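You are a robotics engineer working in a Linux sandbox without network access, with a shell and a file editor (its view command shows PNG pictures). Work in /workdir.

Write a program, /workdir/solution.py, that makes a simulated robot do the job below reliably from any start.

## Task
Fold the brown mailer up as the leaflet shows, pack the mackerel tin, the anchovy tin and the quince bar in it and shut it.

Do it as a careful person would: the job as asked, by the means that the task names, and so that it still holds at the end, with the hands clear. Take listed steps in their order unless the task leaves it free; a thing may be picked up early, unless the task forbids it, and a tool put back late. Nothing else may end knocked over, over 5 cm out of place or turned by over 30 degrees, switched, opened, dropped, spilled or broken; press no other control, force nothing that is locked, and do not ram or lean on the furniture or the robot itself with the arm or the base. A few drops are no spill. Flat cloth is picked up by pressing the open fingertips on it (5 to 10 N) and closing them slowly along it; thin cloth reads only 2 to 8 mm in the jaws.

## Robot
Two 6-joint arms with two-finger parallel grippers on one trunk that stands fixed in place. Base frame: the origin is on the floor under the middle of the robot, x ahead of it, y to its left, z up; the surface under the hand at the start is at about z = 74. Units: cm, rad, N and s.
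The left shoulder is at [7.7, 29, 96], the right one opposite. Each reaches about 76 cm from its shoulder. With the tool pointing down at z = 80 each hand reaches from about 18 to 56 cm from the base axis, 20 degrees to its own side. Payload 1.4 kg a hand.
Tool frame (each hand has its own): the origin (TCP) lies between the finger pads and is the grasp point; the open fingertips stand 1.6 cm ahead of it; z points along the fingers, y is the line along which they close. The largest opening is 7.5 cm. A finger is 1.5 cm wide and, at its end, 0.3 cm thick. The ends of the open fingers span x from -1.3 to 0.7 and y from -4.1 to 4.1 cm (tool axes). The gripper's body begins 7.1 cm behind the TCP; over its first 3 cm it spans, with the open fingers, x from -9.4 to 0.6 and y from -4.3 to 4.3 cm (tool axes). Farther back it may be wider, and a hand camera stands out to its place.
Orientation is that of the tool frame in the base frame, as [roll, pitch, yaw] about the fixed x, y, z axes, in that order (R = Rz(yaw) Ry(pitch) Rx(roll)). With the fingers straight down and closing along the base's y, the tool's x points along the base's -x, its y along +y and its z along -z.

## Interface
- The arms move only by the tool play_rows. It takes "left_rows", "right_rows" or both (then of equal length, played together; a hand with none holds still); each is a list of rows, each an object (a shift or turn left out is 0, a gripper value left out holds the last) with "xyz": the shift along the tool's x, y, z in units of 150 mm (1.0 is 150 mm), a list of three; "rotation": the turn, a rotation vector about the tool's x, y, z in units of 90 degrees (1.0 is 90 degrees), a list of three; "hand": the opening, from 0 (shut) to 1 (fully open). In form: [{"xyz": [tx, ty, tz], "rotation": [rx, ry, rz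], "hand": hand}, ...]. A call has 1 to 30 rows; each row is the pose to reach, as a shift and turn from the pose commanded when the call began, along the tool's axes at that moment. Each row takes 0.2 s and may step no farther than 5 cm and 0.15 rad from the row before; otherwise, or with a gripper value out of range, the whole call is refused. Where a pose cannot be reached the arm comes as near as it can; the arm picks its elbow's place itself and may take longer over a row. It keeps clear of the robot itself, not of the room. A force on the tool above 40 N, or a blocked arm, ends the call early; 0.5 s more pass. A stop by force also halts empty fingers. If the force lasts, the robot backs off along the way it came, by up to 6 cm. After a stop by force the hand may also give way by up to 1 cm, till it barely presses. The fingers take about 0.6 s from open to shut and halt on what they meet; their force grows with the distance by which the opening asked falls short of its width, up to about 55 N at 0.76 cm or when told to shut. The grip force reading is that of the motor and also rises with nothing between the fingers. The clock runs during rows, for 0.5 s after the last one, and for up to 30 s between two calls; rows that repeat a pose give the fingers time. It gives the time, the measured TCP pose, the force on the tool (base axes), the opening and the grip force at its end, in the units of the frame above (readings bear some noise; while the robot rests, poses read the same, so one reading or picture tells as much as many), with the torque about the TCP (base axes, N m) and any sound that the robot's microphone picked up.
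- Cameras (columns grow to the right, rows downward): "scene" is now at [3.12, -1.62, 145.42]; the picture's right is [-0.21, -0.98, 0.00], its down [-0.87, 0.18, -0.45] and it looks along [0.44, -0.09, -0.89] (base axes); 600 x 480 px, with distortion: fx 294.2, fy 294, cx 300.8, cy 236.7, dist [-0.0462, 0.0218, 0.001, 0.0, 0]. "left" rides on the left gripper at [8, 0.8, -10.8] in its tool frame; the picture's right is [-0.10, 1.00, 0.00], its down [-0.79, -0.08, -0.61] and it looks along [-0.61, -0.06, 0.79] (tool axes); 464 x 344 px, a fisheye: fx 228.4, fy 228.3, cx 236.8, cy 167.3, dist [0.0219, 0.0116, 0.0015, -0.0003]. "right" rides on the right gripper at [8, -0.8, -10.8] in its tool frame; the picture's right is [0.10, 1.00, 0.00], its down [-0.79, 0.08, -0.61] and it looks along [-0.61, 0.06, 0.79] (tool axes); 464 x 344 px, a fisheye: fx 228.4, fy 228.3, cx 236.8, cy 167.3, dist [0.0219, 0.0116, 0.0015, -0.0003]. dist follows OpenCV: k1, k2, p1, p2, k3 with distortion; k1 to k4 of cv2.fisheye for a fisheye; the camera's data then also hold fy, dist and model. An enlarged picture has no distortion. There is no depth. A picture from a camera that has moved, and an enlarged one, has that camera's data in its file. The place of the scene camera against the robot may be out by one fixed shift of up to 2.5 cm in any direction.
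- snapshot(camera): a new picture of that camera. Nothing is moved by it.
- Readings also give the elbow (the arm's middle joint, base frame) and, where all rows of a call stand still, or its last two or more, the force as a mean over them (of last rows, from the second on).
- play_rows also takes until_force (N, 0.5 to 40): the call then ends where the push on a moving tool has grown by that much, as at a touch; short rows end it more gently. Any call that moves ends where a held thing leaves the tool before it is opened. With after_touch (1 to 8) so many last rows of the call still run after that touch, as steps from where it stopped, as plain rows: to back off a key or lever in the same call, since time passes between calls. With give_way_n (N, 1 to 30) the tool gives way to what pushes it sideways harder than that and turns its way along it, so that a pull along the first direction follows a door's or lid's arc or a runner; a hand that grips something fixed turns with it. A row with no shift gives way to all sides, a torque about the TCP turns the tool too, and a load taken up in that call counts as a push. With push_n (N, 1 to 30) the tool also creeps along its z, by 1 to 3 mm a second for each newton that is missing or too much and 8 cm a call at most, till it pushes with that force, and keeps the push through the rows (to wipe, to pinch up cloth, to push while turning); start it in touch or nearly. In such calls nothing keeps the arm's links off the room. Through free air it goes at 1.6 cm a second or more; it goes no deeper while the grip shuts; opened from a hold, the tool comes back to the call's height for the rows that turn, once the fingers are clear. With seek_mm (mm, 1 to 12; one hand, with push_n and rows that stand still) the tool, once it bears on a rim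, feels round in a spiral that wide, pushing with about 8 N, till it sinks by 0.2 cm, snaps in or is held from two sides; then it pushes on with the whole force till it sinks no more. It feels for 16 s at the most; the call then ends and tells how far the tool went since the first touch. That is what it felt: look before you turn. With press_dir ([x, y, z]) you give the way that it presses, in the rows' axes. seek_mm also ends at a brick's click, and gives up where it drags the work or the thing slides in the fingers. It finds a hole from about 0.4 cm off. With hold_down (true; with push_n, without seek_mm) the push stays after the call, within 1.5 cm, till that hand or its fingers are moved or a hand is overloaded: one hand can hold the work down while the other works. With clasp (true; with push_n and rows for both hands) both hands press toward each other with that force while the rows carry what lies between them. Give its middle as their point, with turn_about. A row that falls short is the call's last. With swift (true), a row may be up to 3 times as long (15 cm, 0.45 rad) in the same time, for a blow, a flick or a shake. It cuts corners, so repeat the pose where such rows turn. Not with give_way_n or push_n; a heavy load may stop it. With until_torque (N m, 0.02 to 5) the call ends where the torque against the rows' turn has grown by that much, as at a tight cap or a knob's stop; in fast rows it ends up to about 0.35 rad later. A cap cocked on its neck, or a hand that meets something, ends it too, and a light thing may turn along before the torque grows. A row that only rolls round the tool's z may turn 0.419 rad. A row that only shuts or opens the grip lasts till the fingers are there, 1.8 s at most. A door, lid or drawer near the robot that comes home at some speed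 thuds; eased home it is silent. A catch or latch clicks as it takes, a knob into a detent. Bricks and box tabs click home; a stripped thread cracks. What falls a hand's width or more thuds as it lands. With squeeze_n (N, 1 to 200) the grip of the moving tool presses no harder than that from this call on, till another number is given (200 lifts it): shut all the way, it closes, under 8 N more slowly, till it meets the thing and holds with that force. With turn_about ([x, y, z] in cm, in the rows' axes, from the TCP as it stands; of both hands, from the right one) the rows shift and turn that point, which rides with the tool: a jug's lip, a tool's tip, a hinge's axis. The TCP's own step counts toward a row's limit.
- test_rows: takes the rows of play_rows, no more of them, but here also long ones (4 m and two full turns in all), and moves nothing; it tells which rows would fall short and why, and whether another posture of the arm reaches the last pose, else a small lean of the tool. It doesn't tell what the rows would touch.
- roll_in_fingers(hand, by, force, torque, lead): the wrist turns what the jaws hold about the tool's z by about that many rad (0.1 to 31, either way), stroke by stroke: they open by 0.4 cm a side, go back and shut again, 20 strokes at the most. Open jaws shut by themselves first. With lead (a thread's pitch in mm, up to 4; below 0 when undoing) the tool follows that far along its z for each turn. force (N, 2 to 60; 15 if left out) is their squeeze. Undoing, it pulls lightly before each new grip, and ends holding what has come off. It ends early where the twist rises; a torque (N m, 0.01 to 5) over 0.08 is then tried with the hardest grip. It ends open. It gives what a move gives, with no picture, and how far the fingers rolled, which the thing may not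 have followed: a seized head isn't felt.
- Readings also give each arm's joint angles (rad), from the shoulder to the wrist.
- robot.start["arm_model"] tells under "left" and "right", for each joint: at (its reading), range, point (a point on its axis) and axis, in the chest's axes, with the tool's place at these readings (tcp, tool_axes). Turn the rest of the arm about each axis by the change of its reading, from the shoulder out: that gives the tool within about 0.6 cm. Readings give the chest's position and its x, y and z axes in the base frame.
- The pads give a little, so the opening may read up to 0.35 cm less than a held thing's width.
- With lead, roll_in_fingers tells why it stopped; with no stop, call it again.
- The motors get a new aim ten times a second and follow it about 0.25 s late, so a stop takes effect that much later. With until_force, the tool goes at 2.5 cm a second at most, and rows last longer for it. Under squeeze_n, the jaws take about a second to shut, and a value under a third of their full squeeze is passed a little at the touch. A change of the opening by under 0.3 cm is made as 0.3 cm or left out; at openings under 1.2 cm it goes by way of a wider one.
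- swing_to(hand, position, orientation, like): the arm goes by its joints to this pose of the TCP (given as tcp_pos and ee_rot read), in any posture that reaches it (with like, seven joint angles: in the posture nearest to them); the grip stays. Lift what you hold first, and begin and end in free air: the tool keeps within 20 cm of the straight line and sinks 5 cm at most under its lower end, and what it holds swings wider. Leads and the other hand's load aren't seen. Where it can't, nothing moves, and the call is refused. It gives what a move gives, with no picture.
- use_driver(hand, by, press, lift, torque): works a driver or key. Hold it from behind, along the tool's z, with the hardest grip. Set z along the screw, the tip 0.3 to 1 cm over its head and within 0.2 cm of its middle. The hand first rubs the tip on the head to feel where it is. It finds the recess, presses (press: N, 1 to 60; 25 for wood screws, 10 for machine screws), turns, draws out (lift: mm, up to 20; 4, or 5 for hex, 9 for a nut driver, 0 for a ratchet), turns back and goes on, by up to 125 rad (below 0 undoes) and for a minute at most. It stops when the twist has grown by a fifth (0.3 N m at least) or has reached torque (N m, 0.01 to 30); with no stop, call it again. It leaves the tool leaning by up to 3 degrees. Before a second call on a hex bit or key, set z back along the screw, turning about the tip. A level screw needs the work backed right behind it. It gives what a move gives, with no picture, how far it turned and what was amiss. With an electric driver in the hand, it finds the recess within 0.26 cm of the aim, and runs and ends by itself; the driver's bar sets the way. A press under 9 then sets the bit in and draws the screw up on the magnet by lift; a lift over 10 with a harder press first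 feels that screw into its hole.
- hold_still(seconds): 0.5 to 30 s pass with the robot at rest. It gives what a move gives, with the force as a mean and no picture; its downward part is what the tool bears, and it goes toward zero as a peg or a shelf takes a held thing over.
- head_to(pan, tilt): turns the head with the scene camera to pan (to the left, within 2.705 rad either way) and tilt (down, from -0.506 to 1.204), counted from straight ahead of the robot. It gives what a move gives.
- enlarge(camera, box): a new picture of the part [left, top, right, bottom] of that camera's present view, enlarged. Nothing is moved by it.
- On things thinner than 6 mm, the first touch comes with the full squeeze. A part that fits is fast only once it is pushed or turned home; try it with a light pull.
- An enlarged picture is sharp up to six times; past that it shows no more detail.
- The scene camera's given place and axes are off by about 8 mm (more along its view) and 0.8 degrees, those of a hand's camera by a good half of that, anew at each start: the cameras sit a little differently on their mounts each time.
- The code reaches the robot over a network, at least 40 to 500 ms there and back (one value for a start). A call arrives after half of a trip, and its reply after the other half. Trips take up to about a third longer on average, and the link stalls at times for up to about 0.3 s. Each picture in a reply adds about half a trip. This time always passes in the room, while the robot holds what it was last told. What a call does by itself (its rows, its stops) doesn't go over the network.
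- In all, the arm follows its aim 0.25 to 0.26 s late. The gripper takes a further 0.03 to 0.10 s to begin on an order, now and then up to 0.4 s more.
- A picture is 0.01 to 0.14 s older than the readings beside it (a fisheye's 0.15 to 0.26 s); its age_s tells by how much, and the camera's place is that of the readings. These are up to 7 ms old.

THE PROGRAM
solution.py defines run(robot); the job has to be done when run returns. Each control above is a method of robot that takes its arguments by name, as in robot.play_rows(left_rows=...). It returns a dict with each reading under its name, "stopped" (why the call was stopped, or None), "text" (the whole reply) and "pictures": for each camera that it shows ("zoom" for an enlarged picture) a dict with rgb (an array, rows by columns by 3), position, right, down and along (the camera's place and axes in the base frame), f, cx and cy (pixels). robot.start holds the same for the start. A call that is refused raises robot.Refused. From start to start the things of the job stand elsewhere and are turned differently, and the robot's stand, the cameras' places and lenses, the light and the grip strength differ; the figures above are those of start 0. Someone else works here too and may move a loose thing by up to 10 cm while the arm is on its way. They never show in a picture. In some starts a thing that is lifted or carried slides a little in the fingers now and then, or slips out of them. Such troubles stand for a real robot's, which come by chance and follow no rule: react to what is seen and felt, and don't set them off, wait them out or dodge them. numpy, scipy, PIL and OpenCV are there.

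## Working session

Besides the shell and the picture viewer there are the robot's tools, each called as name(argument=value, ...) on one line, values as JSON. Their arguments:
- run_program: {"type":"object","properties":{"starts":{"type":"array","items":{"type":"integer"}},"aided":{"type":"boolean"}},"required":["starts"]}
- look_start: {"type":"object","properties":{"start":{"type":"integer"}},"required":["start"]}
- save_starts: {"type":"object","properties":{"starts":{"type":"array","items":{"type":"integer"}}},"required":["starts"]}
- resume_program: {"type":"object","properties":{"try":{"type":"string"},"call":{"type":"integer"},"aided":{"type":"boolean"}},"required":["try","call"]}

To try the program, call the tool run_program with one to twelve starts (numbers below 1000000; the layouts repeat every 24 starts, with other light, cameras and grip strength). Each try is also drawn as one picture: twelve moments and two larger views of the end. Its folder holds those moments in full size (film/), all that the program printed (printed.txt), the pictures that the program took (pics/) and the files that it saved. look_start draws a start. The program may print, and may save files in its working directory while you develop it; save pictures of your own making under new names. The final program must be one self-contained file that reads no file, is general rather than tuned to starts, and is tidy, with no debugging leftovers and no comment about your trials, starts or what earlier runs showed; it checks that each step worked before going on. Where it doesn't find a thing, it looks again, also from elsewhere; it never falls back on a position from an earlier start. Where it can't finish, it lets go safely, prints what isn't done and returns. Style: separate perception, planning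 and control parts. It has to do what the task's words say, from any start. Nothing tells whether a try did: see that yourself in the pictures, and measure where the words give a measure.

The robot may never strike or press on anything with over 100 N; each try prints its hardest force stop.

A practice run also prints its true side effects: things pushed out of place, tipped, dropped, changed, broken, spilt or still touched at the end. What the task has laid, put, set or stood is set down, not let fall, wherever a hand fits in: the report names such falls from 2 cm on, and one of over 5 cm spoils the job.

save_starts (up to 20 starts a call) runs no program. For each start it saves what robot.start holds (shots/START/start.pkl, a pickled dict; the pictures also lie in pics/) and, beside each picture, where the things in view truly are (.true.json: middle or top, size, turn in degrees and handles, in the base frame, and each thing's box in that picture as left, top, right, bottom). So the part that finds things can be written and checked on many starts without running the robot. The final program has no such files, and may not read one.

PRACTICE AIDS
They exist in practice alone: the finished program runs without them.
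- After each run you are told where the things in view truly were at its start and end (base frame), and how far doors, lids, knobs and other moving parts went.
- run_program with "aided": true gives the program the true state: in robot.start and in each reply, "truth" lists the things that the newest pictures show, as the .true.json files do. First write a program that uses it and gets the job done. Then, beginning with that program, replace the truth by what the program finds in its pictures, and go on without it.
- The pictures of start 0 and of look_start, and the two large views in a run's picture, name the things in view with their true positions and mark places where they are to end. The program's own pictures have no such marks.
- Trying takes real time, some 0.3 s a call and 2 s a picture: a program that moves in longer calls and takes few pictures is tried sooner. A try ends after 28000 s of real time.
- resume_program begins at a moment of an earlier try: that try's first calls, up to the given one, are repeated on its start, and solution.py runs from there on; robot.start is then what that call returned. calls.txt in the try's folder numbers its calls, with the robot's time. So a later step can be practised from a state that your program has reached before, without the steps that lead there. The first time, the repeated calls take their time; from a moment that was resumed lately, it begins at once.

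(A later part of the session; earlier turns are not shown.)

```bash
cd /workdir; sed -n 1,330p src/3_plan.py
```

```text
# ======================================================================================
# Planning
# ======================================================================================

@dataclass(frozen=True)
class Aim:
    """A point of the tool is to be at a place and push there with a force. No opening keeps the last one."""
    point: np.ndarray
    rotation: np.ndarray
    force: tuple = (0, 0, 0)
    opening: float = None
    tool_point: tuple = tuple(FINGERTIP)

    @property
    def position(self):
        return self.point - self.rotation @ self.tool_point

    def but(self, **changes):
        return replace(self, **{'opening': None, **changes})

    def slack(self, opening=None):
        return self.but(force=(0, 0, 0), opening=opening)

    def shifted(self, by, opening=None):
        return replace(self.slack(opening), point=self.point + by)

    def drawn_back(self, distance, opening=None):
        return self.shifted(-distance * self.rotation[:, 2], opening)

    def toward(self, goal, part):
        start = self.position + self.rotation @ goal.tool_point
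        return replace(goal, point=start + part * (goal.point - start),
                       rotation=self.rotation @ turned(*part * turn_vector(self.rotation.T @ goal.rotation)),
                       force=np.add(self.force, part * np.subtract(goal.force, self.force)))


@dataclass
class Move:
    """Aims for one hand or both, passed in step with each other."""
    paths: dict
    step: float = 2.0      # cm a row
    turn: float = 8.0      # degrees a row
    wait: int = 0          # rows at rest at the end
    squeeze: float = None  # limit of the grip's force from here on
    holds: tuple = None    # what must be in the fingers afterwards: name, least and most width


FULL_SQUEEZE = 200
PAD = 0.1  # from a fingertip's pad to its middle
FLAT_POSE = np.array([39.0, 12.0, 180.0])     # the front wall lies before the left hand
LID_POSE = np.array([38.0, 7.0, 180.0])       # the right hand reaches under the lid
HALFWAY_POSE = np.array([39.0, 3.0, -120.0])  # the left hand hands over to the right one
WORK_POSE = np.array([39.0, 0.0, -90.0])      # the front wall faces the robot
SHUTTING_POSE = np.array([42.5, 0.0, -80.0])  # the right wrist can follow the lid down


class Frame:
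    """The mailer's frame. For its left side it is mirrored, so that one plan serves both sides:
    the hand `near` works at +x and the hand `far` comes from -x."""

    def __init__(self, pose, side='right'):
        self.near, self.far = side, OTHER[side]
        self.origin = np.array([pose[0], pose[1], TABLE])
        self.axes = turned(z=pose[2]) @ np.diag([-SIDE[side], 1, 1])
        self.tool_mirror = np.diag([1, -SIDE[side], 1])

    def point(self, x, y, z=0.0):
        return self.origin + self.axes @ (x, y, z)

    def local(self, point):
        return self.axes.T @ (point - self.origin)

    def aim(self, point, rotation, force=(0, 0, 0), opening=None, tool_point=FINGERTIP):
        return Aim(self.point(*point), self.axes @ rotation @ self.tool_mirror, self.axes @ force, opening,
                   self.tool_mirror @ tool_point)


def finger(offset):
    """The tool point at the tip of a finger that stands this far along the tool's y."""
    return FINGERTIP + (0, offset, 0)


def feasible(hand, aim, margin=0.1):
    joints = inverse_kinematics(hand, aim.position, aim.rotation)
    return joint_margin(joints) > margin and joints[2] > 0.65 and body_gap(*arm_spheres(hand, joints)) > 1.3


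def rest_aim(hand):
    return Aim(np.array([27.0, 42.0 * SIDE[hand], 94.0]), leaning(0, 0, 180))


def plan_rest(*hands):
    yield Move({hand: [rest_aim(hand)] for hand in hands or SIDE}, step=4.5)


def plan_press(hand, aim, above):
    """Sets the shut fingers down and lets the force of the aim grow."""
    yield Move({hand: [aim.shifted(above * UP, 0), aim.shifted(1.7 * UP)]}, step=4)
    yield Move({hand: [aim.but(force=-4 * UP), aim]}, step=0.8)


def plan_lift_off(hand, aim, distance=6):
    yield Move({hand: [aim.slack(), aim.shifted(UP), aim.shifted(UP).drawn_back(distance)]})


def plan_let_go(hand, aim, opening=3.3, distance=9):
    yield Move({hand: [aim.slack()] + [aim.slack(opening)] * 3 + [aim.drawn_back(distance)]}, squeeze=FULL_SQUEEZE)


def calibration_aims(hand, mailer, count=13):
    """Postures in free air, as unlike each other as can be, from which the hand's camera shows the blank."""
    target, options = Frame(mailer.pose).point(*PIVOT), []
    for x, y, z, tilt, toward, camera in itertools.product(
            (35, 45), (2, 16), (83, 89), (15, 35, 55), (80, 130, 180), range(0, 360, 45)):
        aim = Aim(np.array([x, y * SIDE[hand], z]), leaning(tilt, toward * SIDE[hand], camera))
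        sight = aim.rotation.T @ (target - aim.position) - (8, 0, -10.8)
        if unit(sight) @ (-0.7, 0, 0.71) > 0.7 and feasible(hand, aim, 0.15):
            joints = inverse_kinematics(hand, aim.position, aim.rotation)
            centres, radii = arm_spheres(hand, joints)
            if (centres[:, 2] - radii).min() > TABLE + 6 and (centres[:, 0] + radii).max() < 57:
                options.append((unit(sight) @ (-0.45, 0, 0.89), joints * (1, 1, 1, 1, 2, 0.7), aim))
    chosen = [max(options, key=lambda option: option[0])]
    while len(chosen) < count:
        chosen.append(max(options, key=lambda option: option[0] ** 3 * min(np.linalg.norm(option[1] - other[1])
                                                                           for other in chosen)))
    return [aim for _, _, aim in sorted(chosen, key=lambda option: option[1][5])]


# ---- Moving the goods

GRASP_TILT, GRASP_HEIGHT = 25, 0.35


def on_table(place, height=0.0):
    return np.array([place[0], place[1], TABLE + height])


def hand_for(place):
    return 'left' if place[1] > 0 else 'right'


def reaching(hand, point):
    """The hand leaning toward its shoulder, the more the farther off the point is."""
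    way = (shoulder(hand) - point)[:2]
    return leaning(np.interp(np.linalg.norm(way), (40, 54, 64, 72), (12, 35, 48, 63)), heading_of(way), heading_of(way))


def grasp_aim(place, heading, lift=0.0):
    return Aim(on_table(place, GRASP_HEIGHT + lift), leaning(GRASP_TILT, heading, heading))


def grasp_heading(hand, place):
    """The camera's side for a grasp across a good at this place; None if the hand cannot take it there."""
    homeward = heading_of(shoulder(hand) - on_table(place))
    for heading in sorted((place[2], place[2] + 180), key=lambda heading: abs(wrap(heading - homeward))):
        if all(feasible(hand, grasp_aim(place, heading, lift)) for lift in (0, 4, 8)):
            return heading
    return None


def out_of_the_way(place):
    """Whether a good lies outside the room that the blank and the hands sweep."""
    pivot = Frame(FLAT_POSE).point(*PIVOT)
    nearest = pivot[0], np.clip(place[1], pivot[1] - 10, pivot[1])
    return math.dist(place[:2], nearest) > BLANK_RADIUS + 7 and abs(place[1]) > 27


def clearance(place, mailer, others):
    """How far a good's middle would be from the mailer and from the rim of other goods."""
    card = np.linalg.norm(cut_edges(mailer)[0][:, :2] - place[:2], axis=1).min()
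    middle = math.dist(place[:2], mailer.pose[:2]) - 10
    return min([card, middle] + [math.dist(place[:2], other[:2]) - 5 for other in others])


def parking_place(place, mailer, others, sliding):
    """A free place out of the way, within easy reach, with the good's length toward the shoulder."""
    hand = hand_for(place)

    def merit(spot):
        way = np.linspace(place[:2], spot[:2], 9)[2 if sliding else 8:]
        room = [min(clearance(point, mailer, others), 7.5) for point in way]
        return 10 * room[-1] + 6 * min(room) - math.dist(place[:2], spot[:2]) + 25 * out_of_the_way(spot * (1, 0.94, 1))

    spots = [np.array([x, y * SIDE[hand], heading_of(shoulder(hand) - (x, y * SIDE[hand], 0))])
             for x in range(39, 52, 3) for y in range(21 if sliding else 39, 52, 3)]
    return max(spots, key=merit)


def sliding_aim(hand, good, place):
    point = on_table(place, good.height)
    return Aim(point, reaching(hand, point), -min(good.squeeze - 0.5, 6) * UP)


def plan_slide(hand, good, place, goal):
    """Draws a good over the table with a fingertip on its top."""
    yield from plan_press(hand, sliding_aim(hand, good, place), 4)
    aims = [sliding_aim(hand, good, point) for point in np.linspace(place, goal, 5)]
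    pull = 2.5 * unit(aims[-1].point - aims[0].point)
    yield Move({hand: [aim.but(force=aim.force + pull) for aim in aims]}, step=1.5)
    yield Move({hand: [aims[-1].slack(), aims[-1].shifted(7 * UP)]})


def plan_grasp(hand, good, place, heading):
    aim, holds = grasp_aim(place, heading), (good.name, good.width - 0.5, good.width + 0.3)
    yield Move({hand: [aim.shifted(3.5 * UP, FULL_OPENING)] * 2 + [aim.but(force=-2 * UP)]}, step=1)
    yield Move({hand: [aim.but(opening=good.width + 1.2)]}, squeeze=good.squeeze)
    yield Move({hand: [aim.but(opening=0)]}, wait=18, holds=holds)
    yield Move({hand: [aim.shifted(2 * UP)]}, step=1, holds=holds)


def plan_carry(hand, good, place, heading, goal, goal_heading, lift=2.0):
    """Carries a good low over the table, turning it the way that the wrist can go."""
    ends = [wrap(angle - heading_of(shoulder(hand) - on_table(at))) for at, angle in ((place, heading), (goal, goal_heading))]
    aims = [grasp_aim(at, heading_of(shoulder(hand) - on_table(at)) + roll, lift)
            for at, roll in zip(np.linspace(place[:2], goal[:2], 6), np.linspace(*ends, 6))]
    yield Move({hand: aims}, step=2.5, holds=(good.name, good.width - 0.5, good.width + 0.3))


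def carrying_height(place, goal, others):
    way = np.linspace(place[:2], goal[:2], 12)
    return 4.0 if any(np.linalg.norm(way - other[:2], axis=1).min() < 12 for other in others) else 2.0


def plan_set_down(hand, good, aim):
    yield Move({hand: [aim.shifted(UP), aim.but(force=-3 * UP)]}, step=1)
    yield Move({hand: [aim.slack(good.width + 0.9)] * 4 + [aim.shifted(3 * UP)]}, squeeze=FULL_SQUEEZE)
    yield Move({hand: [aim.shifted(7 * UP).drawn_back(3)]})


def beside_box(hand, pose):
    """Where a good waits before it is lifted over the side wall: x, y and the camera's side."""
    return np.array([*Frame(pose, hand).point(17.5, 0)[:2], pose[2] - 90])


def plan_into_box(hand, good, pose, spot, floor):
    """Lifts a good over the side wall and sets it down with the grip at `spot` of the base."""
    frame, heading = Frame(pose), pose[2] - 90
    beside, holds = beside_box(hand, pose), (good.name, good.width - 0.5, good.width + 0.3)
    above, inside = frame.point(spot[0], spot[1] - 0.9), frame.point(*spot)
    yield Move({hand: [grasp_aim(beside, heading, 8), grasp_aim(above, heading, 8)]}, step=3, holds=holds)
    yield Move({hand: [grasp_aim((above + inside) / 2, heading, 5)]}, step=1)
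    yield from plan_set_down(hand, good, grasp_aim(inside, heading, floor))


# ---- Sliding the flat blank

FINGER_SPOTS = [(0, -9), (0, 9.5), (0, 19), (0, 28)] + [(m * x, y) for m in (1, -1) for x, y in (
    (7, -9.5), (12.5, -9.3), (12.5, 9.3), (7.5, 3.5), (7.5, -3.5), (13.5, 3.5), (13.5, -3.5), (20.5, 3), (20.5, -3),
    (7, 9.5), (6.5, 16), (6.5, 22), (5, 28))]


def poses_between(pose, goal, part, count):
    """Poses for part of the way to a goal, turning about the pivot."""
    start, end = (np.append(Frame(p).point(*PIVOT)[:2], pose[2] + wrap(p[2] - pose[2])) for p in (pose, goal))
    return [np.append(Frame(p).point(*-PIVOT)[:2], p[2]) for p in np.linspace(start, start + part * (end - start), count)]


def sliding_tracks(pose, goal):
    """Tracks for two fingertips, far apart on the blank, that take it as far as they can toward a goal."""
    if np.linalg.norm(Frame(pose).point(*PIVOT) - Frame(goal).point(*PIVOT)) > 9:
        goal = np.append(Frame(goal).point(*PIVOT)[:2] - (turned(z=pose[2]) @ PIVOT)[:2], pose[2])
    turn, options = abs(wrap(goal[2] - pose[2])), []
    for part in np.array([1, 0.75, 0.5, 0.3]) * min(1.25, 75 / max(turn, 1)):
        frames = [Frame(p) for p in poses_between(pose, goal, part, 2 + int(turn * part / 12))]
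        tracks = [np.array([frame.point(*spot, CARD) for frame in frames]) for spot in FINGER_SPOTS]
        left, right = ([track for track in tracks if 30 < track[:, 0].min() and track[:, 0].max() < 54
                        and (track[:, 1] * SIDE[hand]).min() > -6
                        and all(feasible(hand, Aim(p, reaching(hand, p))) for p in track[[0, -1]])] for hand in SIDE)
        options += [(part * min(np.linalg.norm(a[0] - b[0]), 34) ** 1.5, {'left': a, 'right': b})
                    for a, b in itertools.product(left, right) if (a[:, 1] - b[:, 1]).min() > 15]
    if not options:
        raise Mishap('the blank lies out of reach')
    return max(options, key=lambda option: option[0])[1]


def plan_slide_blank(pose, goal, press=6):
    paths = {}
    for hand, track in sliding_tracks(pose, goal).items():
        ways = np.gradient(track, axis=0)
        ways /= np.maximum(np.linalg.norm(ways, axis=1, keepdims=True), 0.3)
        paths[hand] = [Aim(point, reaching(hand, point), press * (0.4 * way - UP)) for point, way in zip(track, ways)]
    yield Move({hand: [path[0].shifted(6 * UP, 0), path[0].shifted(1.5 * UP)] for hand, path in paths.items()}, step=4)
    yield Move({hand: [path[0].but(force=-press * UP)] for hand, path in paths.items()}, step=0.8)
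    yield Move(paths)
    yield Move({hand: [path[-1].slack(), path[-1].shifted(5 * UP)] for hand, path in paths.items()})


# ---- The front and back walls. Card springs back by almost half, so each crease is bent far past its angle.

FRONT_WALL = ('front wall', 0.1, 1.2)


def plan_lift_front_edge(pose, attempt):
    """The right hand holds the back wall down while a left fingertip pushes against the blank's front
    edge and takes it up by friction. The back crease gives, and the edge stays clear of the table."""
    frame, x, radius = Frame(pose), (2.5, 4, -2.5)[attempt % 3], 19.06

    def at_edge(out, z, force=(0, 0), angle=0):
        rotation = turned(x=angle / 4) @ turned(z=12) @ turned(y=8) @ leaning(10, -90, 0)
        return frame.aim((x, 6.4 - out, z), rotation, (0, *force), FULL_OPENING, finger(FULL_OPENING / 2 + PAD))

    def on_arc(angle, push=8.0, lift=1.5, gap=0.0):
        c, s = cos_sin(angle)
        return at_edge((radius + gap) * c, (radius + gap) * s, (push * c + lift * s, lift * c - push * s), angle)

    def holding(brace=0):
        return frame.aim((x, 9.5, CARD), leaning(25, 90, 0), (0, -brace, -22))

    yield from plan_press('right', holding(), 7)
    yield Move({'left': [at_edge(radius + 2.5, 6), at_edge(radius + 1.4, 1.2)]}, step=4)
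    yield Move({'left': [at_edge(radius + 1.4, 0, (0, -4))]}, step=1)
    yield Move({'left': [at_edge(radius, 0, (9, -3))], 'right': [holding(4)]}, step=0.7)
    yield Move({'left': [on_arc(angle) for angle in (0, 1, 2.5, *np.linspace(5, 54, 8))]}, step=3)
    yield Move({'left': [on_arc(54, 0, 0), on_arc(54, 0, 0, 2.5)], 'right': [holding()]}, step=1.5)


def front_wall_aim(frame, angle, radius=3.0, press=0.0, opening=None):
    """The left hand's hold on the front wall. Past the upright it draws the blank toward itself."""
    c, s = cos_sin(angle)
    drawn = np.clip(0.12 * (angle - 80), 0, 7)
    return frame.aim((2.5, -6.4 - (radius + 2) * c - drawn, CARD / 2 + (radius + 2) * s), leaning(90 - angle, -90, 0),
                     (0, 0, -press), opening, FINGERTIP - 2 * UP)


def plan_take_front_edge(pose, holder):
    frame = Frame(pose)

    def under(out, z, opening=FULL_OPENING):
        return frame.aim((2.5, -6.4 - out, z), leaning(45, -90, 0), opening=opening, tool_point=finger(opening / 2 + PAD))
```

```bash
cd /workdir; sed -n 331,610p src/3_plan.py
```

```text
    yield Move({'left': [under(11, 9), under(8, 1.2), under(5.5, 1.2), under(3.2, 3)]}, step=3)
    yield from plan_lift_off('right', holder)
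    yield Move({'left': [under(3.2, 3, opening) for opening in (6, 4.5, 3, 1.5, 0)]}, wait=4, squeeze=FULL_SQUEEZE,
               holds=FRONT_WALL)
    yield from plan_rest('right')


def plan_fold_front_wall(pose):
    frame = Frame(pose)

    def at(*args, **kwargs):
        return front_wall_aim(frame, *args, **kwargs)

    yield Move({'left': [at(angle, 3.5) for angle in (45, 60, 75, 90)] + [at(100, 3.5, 3)]})
    yield Move({'left': [at(80, 3.5), at(58, 3.5)] + [at(58, 3.5, opening=1.9)] * 2 + [at(58), at(58, opening=0)]},
               wait=3, holds=FRONT_WALL)
    yield Move({'left': [at(angle, press=2) for angle in (75, 90, 105, 120, 138)]})
    yield Move({'left': [at(145, press=12), at(150, press=18), at(154, press=23)]}, step=0.7, wait=3)
    yield Move({'left': [at(140, press=2), at(120), at(100), at(85, press=2)]}, holds=FRONT_WALL)


def front_grip(frame, angle, radius=3.2, press=0.0, opening=None, tilt=26):
    """The far hand's hold on the standing front wall, leaning away from the other hand."""
    c, s = cos_sin(angle)
    return frame.aim((-3.3, -6.4 - radius * c, CARD / 2 + radius * s), turned(x=90 - angle) @ leaning(tilt, 180, 180),
                     (0, 0, -press), opening)


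def plan_grip_front(hand, frame, angle, upright=90, press=0, tilt=26):
    yield Move({hand: [front_grip(frame, angle, radius, opening=3.8, tilt=tilt) for radius in (12, 8, 3.2)]}, step=3)
    yield Move({hand: [front_grip(frame, angle, opening=0, tilt=tilt)]}, wait=4, squeeze=FULL_SQUEEZE, holds=FRONT_WALL)
    yield Move({hand: [front_grip(frame, upright, press=press, tilt=tilt)]}, step=1.5)


def plan_slide_box(hand, aim, pose, goal):
    """Slides the mailer by the wall that a hand holds."""
    frame = Frame(pose)
    point, rotation = frame.local(aim.point), frame.axes.T @ aim.rotation
    poses = np.linspace(pose, (*goal[:2], pose[2] + wrap(goal[2] - pose[2])), 7)
    aims = [Frame(p).aim(point + 0.2 * UP, rotation, tool_point=aim.tool_point) for p in poses]
    yield Move({hand: aims + [aims[-1].but(force=-3 * UP)]}, turn=6, holds=FRONT_WALL)


def back_wall_aim(frame, angle, radius, push=0.0, press=0.0):
    """The right hand's shut fingers on the outside of the back wall, or of the lid beyond it."""
    c, s = cos_sin(angle)
    return frame.aim((1.5, 6.4 + radius * c + 0.4 * s, CARD / 2 + radius * s - 0.2 * c),
                     leaning(np.interp(angle, (90, 150), (45, 8)), 90, 0), (0, -push * s, push * c - press), 0)


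def plan_reach_under_lid(pose):
    frame = Frame(pose)
    under = [frame.aim((1.5, y, z), leaning(45, 90, 0), opening=0) for y, z in ((34.4, 7), (33.4, 1), (29.4, 1))]
    yield Move({'right': under + [back_wall_aim(frame, 14, 21)]}, step=3)


def plan_fold_back_wall(pose, angle, attempt):
    frame = Frame(pose)

    def at(*args):
        return back_wall_aim(frame, *args)

    def holding(y=-2.5, z=CARD, press=0, tilt=35):
        return frame.aim((1.5, y, z), leaning(tilt, -90, 0), (0, 0, -press))

    yield from plan_press('left', holding(press=20, tilt=5 if angle < 40 else 25), 8.2)
    yield Move({'left': [holding(press=20)]}, step=3)
    if angle < 40:
        yield Move({'right': [at(a, 21, 0.5) for a in range(25, 80, 10)] + [at(80, 15, 1)]}, step=3)
    else:
        yield Move({'right': [at(angle - 25, 16), at(angle - 15, 11)]}, step=4)
    yield Move({'right': [at(85, 9, 2), at(90, 5.2, 3), at(105, 5.2, 4), at(120, 5.2, 4), at(135, 5.2, 5), at(138, 5.2, 5, 5)]})
    yield Move({'left': [holding(), holding(-3, 1.5), holding(-6.5, 7.5), holding(-21, 8)]}, step=3)
    yield Move({'right': [at(145, 5.2, 4, 10), at(155, 5.2, 4, 12), at(165, 5.2, 4, 14 + 3 * attempt)]}, step=0.6, wait=3)
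    yield Move({'right': [at(150, 5.2, 3), at(135, 5.2, 2), at(120, 5.2, 1), at(100, 5.2), at(80, 5.2), at(35, 14)]}, step=1.5)


# ---- The ears and the side walls

END = {'front': -1, 'back': 1}


def base_hold(frame):
    return frame.aim((-4.5, -1.5, CARD), turned(x=20) @ leaning(15, 180, -100), (0, 0, -15))


def plan_fold_ear(frame, end, wall):
    """Shut fingers push an ear round until it lies against its wall, which stands at the angle `wall`."""
    sign = END[end]
    postures = {'back': ((35, 35, 27, 27), (0, -15, -65, -90), (260, 240, 215, 205)),
                'front': ((15, 18, 20, 14), (0, -20, -45, 0), (195, 210, 215, 190))}[end]

    def at(angle, push=0.0, z=2.6, radius=4.2):
        c, s = cos_sin(angle)
        hinge = np.array([10, sign * (6.4 + 2.6 * cos_sin(wall)[0]), z])
        outside = np.array([s, sign * c, 0])
        rotation = leaning(*(np.interp(angle, (0, 45, 110, 170), values) for values in postures))
        return frame.aim(hinge + radius * np.array([c, -sign * s, 0]) + 0.5 * outside, rotation, -push * outside, 0)

    yield Move({frame.near: [at(0, z=12, radius=9), at(-55).drawn_back(7), at(-55)]}, step=3)
    yield Move({frame.near: [at(angle, 1.5) for angle in np.linspace(-25, 175, 11)]})
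    yield Move({frame.near: [at(angle) for angle in (150, 125, 100, 75)] + [at(60, z=8, radius=7)]}, step=2.5)


def plan_right_wall(frame, end, wall):
    """The fingers' slanted edges stroke an ear down by its top, which sets the ear's wall upright."""
    def at(angle, press=0.0, pull=0.0, above=0.0):
        c, s = cos_sin(angle)
        y = 6.4 + 5.9 * c - 3.3 * s
        opening = min(FULL_OPENING, y + 0.3)
        return frame.aim((10.6, END[end] * (y - opening / 2 - 0.2), 5.9 * s + 3.3 * c + above), leaning(45, 0, 180),
                         (0, -END[end] * pull, -press), opening, (-2.7, 0, -0.55))

    yield Move({frame.near: [at(wall, above=4), at(wall, above=1.5)]}, step=3, wait=1)
    yield Move({frame.near: [at(wall, 4)]}, step=0.6)
    yield Move({frame.near: [at(angle, 5, 1) for angle in np.linspace(wall, 95, 7)[1:]]})
    yield Move({frame.near: [at(85, above=0.5), at(80, above=4)]}, step=1.5)


def side_aim(frame, x, z, tilt, force=(0, 0), opening=0.0, pad=0.0, back=22.0):
    """At a side wall, leaning outward by `tilt` and away from the lid by `back`. The place is that of
    the outer fingertip if `pad` is -1, of the inner one if it is 1."""
    return frame.aim((x, -1, z), turned(y=tilt) @ leaning(back, -90, -90), (force[0], 0, force[1]), opening,
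                     finger(pad * opening / 2))


def plan_reach_under_side(frame):
    """The far hand tilts the box by its front wall, and the near one slips under the flat side."""
    grip, corner = front_grip(frame, 88), frame.point(-23, 6.4)
    tilt = frame.axes @ turned(x=-6) @ turned(y=-4) @ frame.axes.T
    yield Move({frame.near: [side_aim(frame, 27, 11, 30, back=5)]}, step=4)
    yield Move({frame.far: [grip, grip.but(point=corner + tilt @ (grip.point - corner), rotation=tilt @ grip.rotation)]}, step=1)
    yield Move({frame.near: [side_aim(frame, x, 1, 45, back=5) for x in (26, 21.5)]}, step=3)
    yield Move({frame.far: [grip, front_grip(frame, 90, press=15)]}, step=1)


def plan_roll_side(frame):
    """Raises the outer wall and rolls the inner one over the ears, down between the two fingers."""
    def braced(force):
        return front_grip(frame, 90).but(force=frame.axes @ (force, 0, -15))

    def raising(angle):
        c, s = cos_sin(angle)
        return side_aim(frame, 10.33 + 9.9 * c + 0.35 * s, 0.15 + 9.9 * s - 0.35 * c, 45, (-1.5 * s, 1.5 * c),
                        back=np.interp(angle, (20, 70), (5, 22)))

    def over(angle, push):
        c, s = cos_sin(angle)
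        radius = np.interp(angle, (30, 90), (3.6, 5.4))
        return side_aim(frame, 10.33 - radius * s + 0.35 * c, 6.45 + radius * c + 0.2 * s, 45 - angle / 6,
                        (-push * c - s, -push * s), np.interp(angle, (20, 60, 90), (0, 6, 6.6)), 1)

    def down(angle):
        c, s = cos_sin(angle)
        tilt = np.interp(angle, (0, 70), (30, 0))
        opening = (4.9 * c + 0.85 + 0.1 * s) / cos_sin(tilt)[0]
        return side_aim(frame, 10.48, 6.4 - 4.9 * s - opening * cos_sin(tilt)[1], tilt,
                        (-2, -np.interp(angle, (0, 55, 75), (4, 2.5, 7))), opening, -1)

    yield Move({frame.near: [raising(angle) for angle in range(15, 91, 15)]})
    yield Move({frame.near: [over(0, 4), over(15, 6), over(30, 5)], frame.far: [braced(5)]}, step=1)
    yield Move({frame.near: [over(angle, 4) for angle in (45, 60, 75, 90)], frame.far: [braced(0)]}, step=1)
    yield Move({frame.near: [down(angle) for angle in (0, 15, 30, 42, 52, 60)]}, step=0.5, turn=3)
    yield Move({frame.near: [down(angle) for angle in (66, 70, 74, 78, 82, 86)]}, wait=1)


def plan_lock_side(frame, squeeze):
    """Squeezes the double wall low down until its tabs are over the slots, and rubs them down into these."""
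    def shut(z, press):
        return side_aim(frame, 10, z, 0, (-1, -press))

    def loose(z, lift=0):
        return side_aim(frame, 10.48, z, 0, (-1.5, lift), 1.6, -1)

    yield Move({frame.near: [shut(1.8, 0)]}, wait=6, squeeze=squeeze)
    yield Move({frame.near: [shut(1.3, 16), shut(1, 28)]}, step=0.7, wait=2)
    yield Move({frame.near: [shut(1.3, 0), loose(1.3), loose(1.3), loose(2.2, 3)]}, step=0.7)


# ---- The lid

PINCHING_LID = leaning(60, 0, 182)


def wing_aim(frame, angle, push=0.0, radius=3.7, z=11.3, opening=None):
    """The front finger on the outside of a wing; the other finger passes behind the lid."""
    c, s = cos_sin(angle)
    outside = np.array([s, c, 0])
    if opening is None:
        opening = np.interp(angle, (0, 60, 100, 150), (0, 6, 6, 4))
    rotation = turned(z=np.interp(angle, (40, 120), (-20, 0))) @ leaning(60, 0, np.interp(angle, (60, 140), (205, 182)))
    return frame.aim(np.array([9.2 + radius * c, 6.4 - radius * s, z]) + 0.3 * outside, rotation, -push * outside,
                     opening, finger(-opening / 2))


def plan_fold_wing(frame):
    """Pushes a wing round and squeezes it flat against the lid."""
    def at(*args, **kwargs):
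        return wing_aim(frame, *args, **kwargs)

    yield Move({frame.near: [at(0, radius=11, z=15), at(-25, radius=9, z=13), at(-35, radius=4.7)]}, step=3)
    yield Move({frame.near: [at(angle, 4.5) for angle in (-5, 10, 25, 40)]
                + [at(angle, 3) for angle in (60, 80, 100, 115, 130, 145)]}, step=1)
    yield Move({frame.near: [at(160, radius=3.3, opening=1.9), at(180, radius=2.5, opening=0)]}, wait=5, squeeze=30,
               holds=('lid with its wing', 0.38, 1.6))


def plan_leave_wing(frame):
    yield Move({frame.near: [wing_aim(frame, angle, radius=radius, opening=opening) for angle, radius, opening in (
        (160, 3, 2.3), (140, 3.7, 4.5), (120, 4, 6.8), (85, 5, 6.8), (45, 9, 6.8))]}, step=1.5, squeeze=FULL_SQUEEZE)


def plan_take_lid(frame):
    """Moves the right hand's hold on the lid and its flattened wing farther from the hinge."""
    yield Move({'right': [wing_aim(frame, angle, radius=radius, z=z, opening=opening) for angle, radius, z, opening in (
        (160, 3, 11.3, 2.3), (135, 3.8, 11.3, 4.5), (135, 3.8, 15.3, 4.5), (160, 3.5, 14.8, 1.9), (180, 3.3, 14.6, 0))]},
               step=1, wait=4, squeeze=FULL_SQUEEZE, holds=('lid with its wing', 0.38, 1.6))


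def lid_hold(frame, angle, press=8.0, brace=0.0, opening=None, x=6.2):
    """The right hand's hold on the lid, pressing through the hinge so that the box stays put."""
    hinge = FINGERTIP - 7.9 * PINCHING_LID.T @ UP
    return frame.aim((x, 6.4, 6.45), turned(x=angle) @ PINCHING_LID, (0, -brace, -press), opening, hinge)


def flap_aim(frame, lid, flap, push=0.0, radius=3.6, gap=0.0, x=-1.5):
    """The left hand's shut fingers on the outside of the tuck flap."""
    (c, s), (flap_c, flap_s) = cos_sin(lid), cos_sin(lid + flap)
    outside = np.array([0, flap_c, flap_s])
    point = np.array([x, 6.4 - 12.44 * s - radius * flap_s, 6.45 + 12.44 * c + radius * flap_c]) + (0.45 + gap) * outside
    return frame.aim(point, turned(x=0.4 * (lid + flap - 90)) @ leaning(50, 180, 180), -push * outside, 0)


def lid_top_aim(frame, hand, along, lid, press=0.0):
    c, s = cos_sin(lid)
    x, toward, camera = (-3, 180, 250) if hand == 'left' else (5, 0, -70)
    return frame.aim((x, 6.4 - along * s, 6.7 + along * c), leaning(35, toward, camera), (0, 0, -press), 0)


def plan_lower_lid(frame):
    yield Move({'right': [lid_hold(frame, 0)]})
    yield from plan_let_go('left', front_grip(frame, 90), 3, 6)
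    yield Move({'left': [flap_aim(frame, 50, 0, gap=3, x=-20)]}, step=3)
    yield Move({'right': [lid_hold(frame, angle) for angle in (10, 20, 30, 40, 48)]}, holds=('lid with its wing', 0.38, 1.6))


def plan_tuck_flap(frame, lid):
    """Folds the flap past the square and keeps it so while the lid comes down, until its edge is inside."""
    flaps, lids = range(0, 121, 15), (56, 62, 68, 74)
    yield Move({'left': [flap_aim(frame, lid, 0, gap=3)]}, step=3)
    yield Move({'left': [flap_aim(frame, lid, min(flap, 115), 4.5) for flap in flaps],
                'right': [lid_hold(frame, 48, 10, -5 * cos_sin(lid + flap)[0]) for flap in flaps]}, step=1)
    yield Move({'left': [flap_aim(frame, angle, 115, 4, 3.3) for angle in lids],
                'right': [lid_hold(frame, angle, 10, 5) for angle in lids]}, step=1)


def plan_press_lid_home(frame):
    """The left hand holds the box down by its hinge while the right one slips out and presses the lid shut."""
    holding, front = lid_top_aim(frame, 'left', 1.8, 75, 10), lid_top_aim(frame, 'right', 10, 75)
    yield Move({'left': [flap_aim(frame, 73, 100, radius=3), flap_aim(frame, 73, 98, radius=3, gap=2),
                         flap_aim(frame, 65, 50, radius=3, gap=2), lid_top_aim(frame, 'left', 10, 75).shifted(3 * UP)],
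                'right': [lid_hold(frame, 74, 5)]})
    yield from plan_press('left', holding, 2.5)
    yield Move({'right': [lid_hold(frame, 72, 0)] + [lid_hold(frame, 72, 0, opening=1.5)] * 2 + [lid_hold(frame, 72, 0, x=15)],
                'left': [holding.but(force=frame.axes @ (-3, 0, -10))]}, squeeze=FULL_SQUEEZE)
    yield Move({'right': [front.shifted(frame.axes @ (10, 0, 4), 0), front.shifted(3 * UP)]}, step=3)
    yield Move({'right': [lid_top_aim(frame, 'right', 10, lid, press) for lid, press in ((75, 2), (83, 5), (91, 12))],
                'left': [lid_top_aim(frame, 'left', 1.8, 90, 4)]}, step=1, wait=2)
    yield from plan_lift_off('left', lid_top_aim(frame, 'left', 1.8, 90))
    yield from plan_lift_off('right', lid_top_aim(frame, 'right', 10, 90))
```

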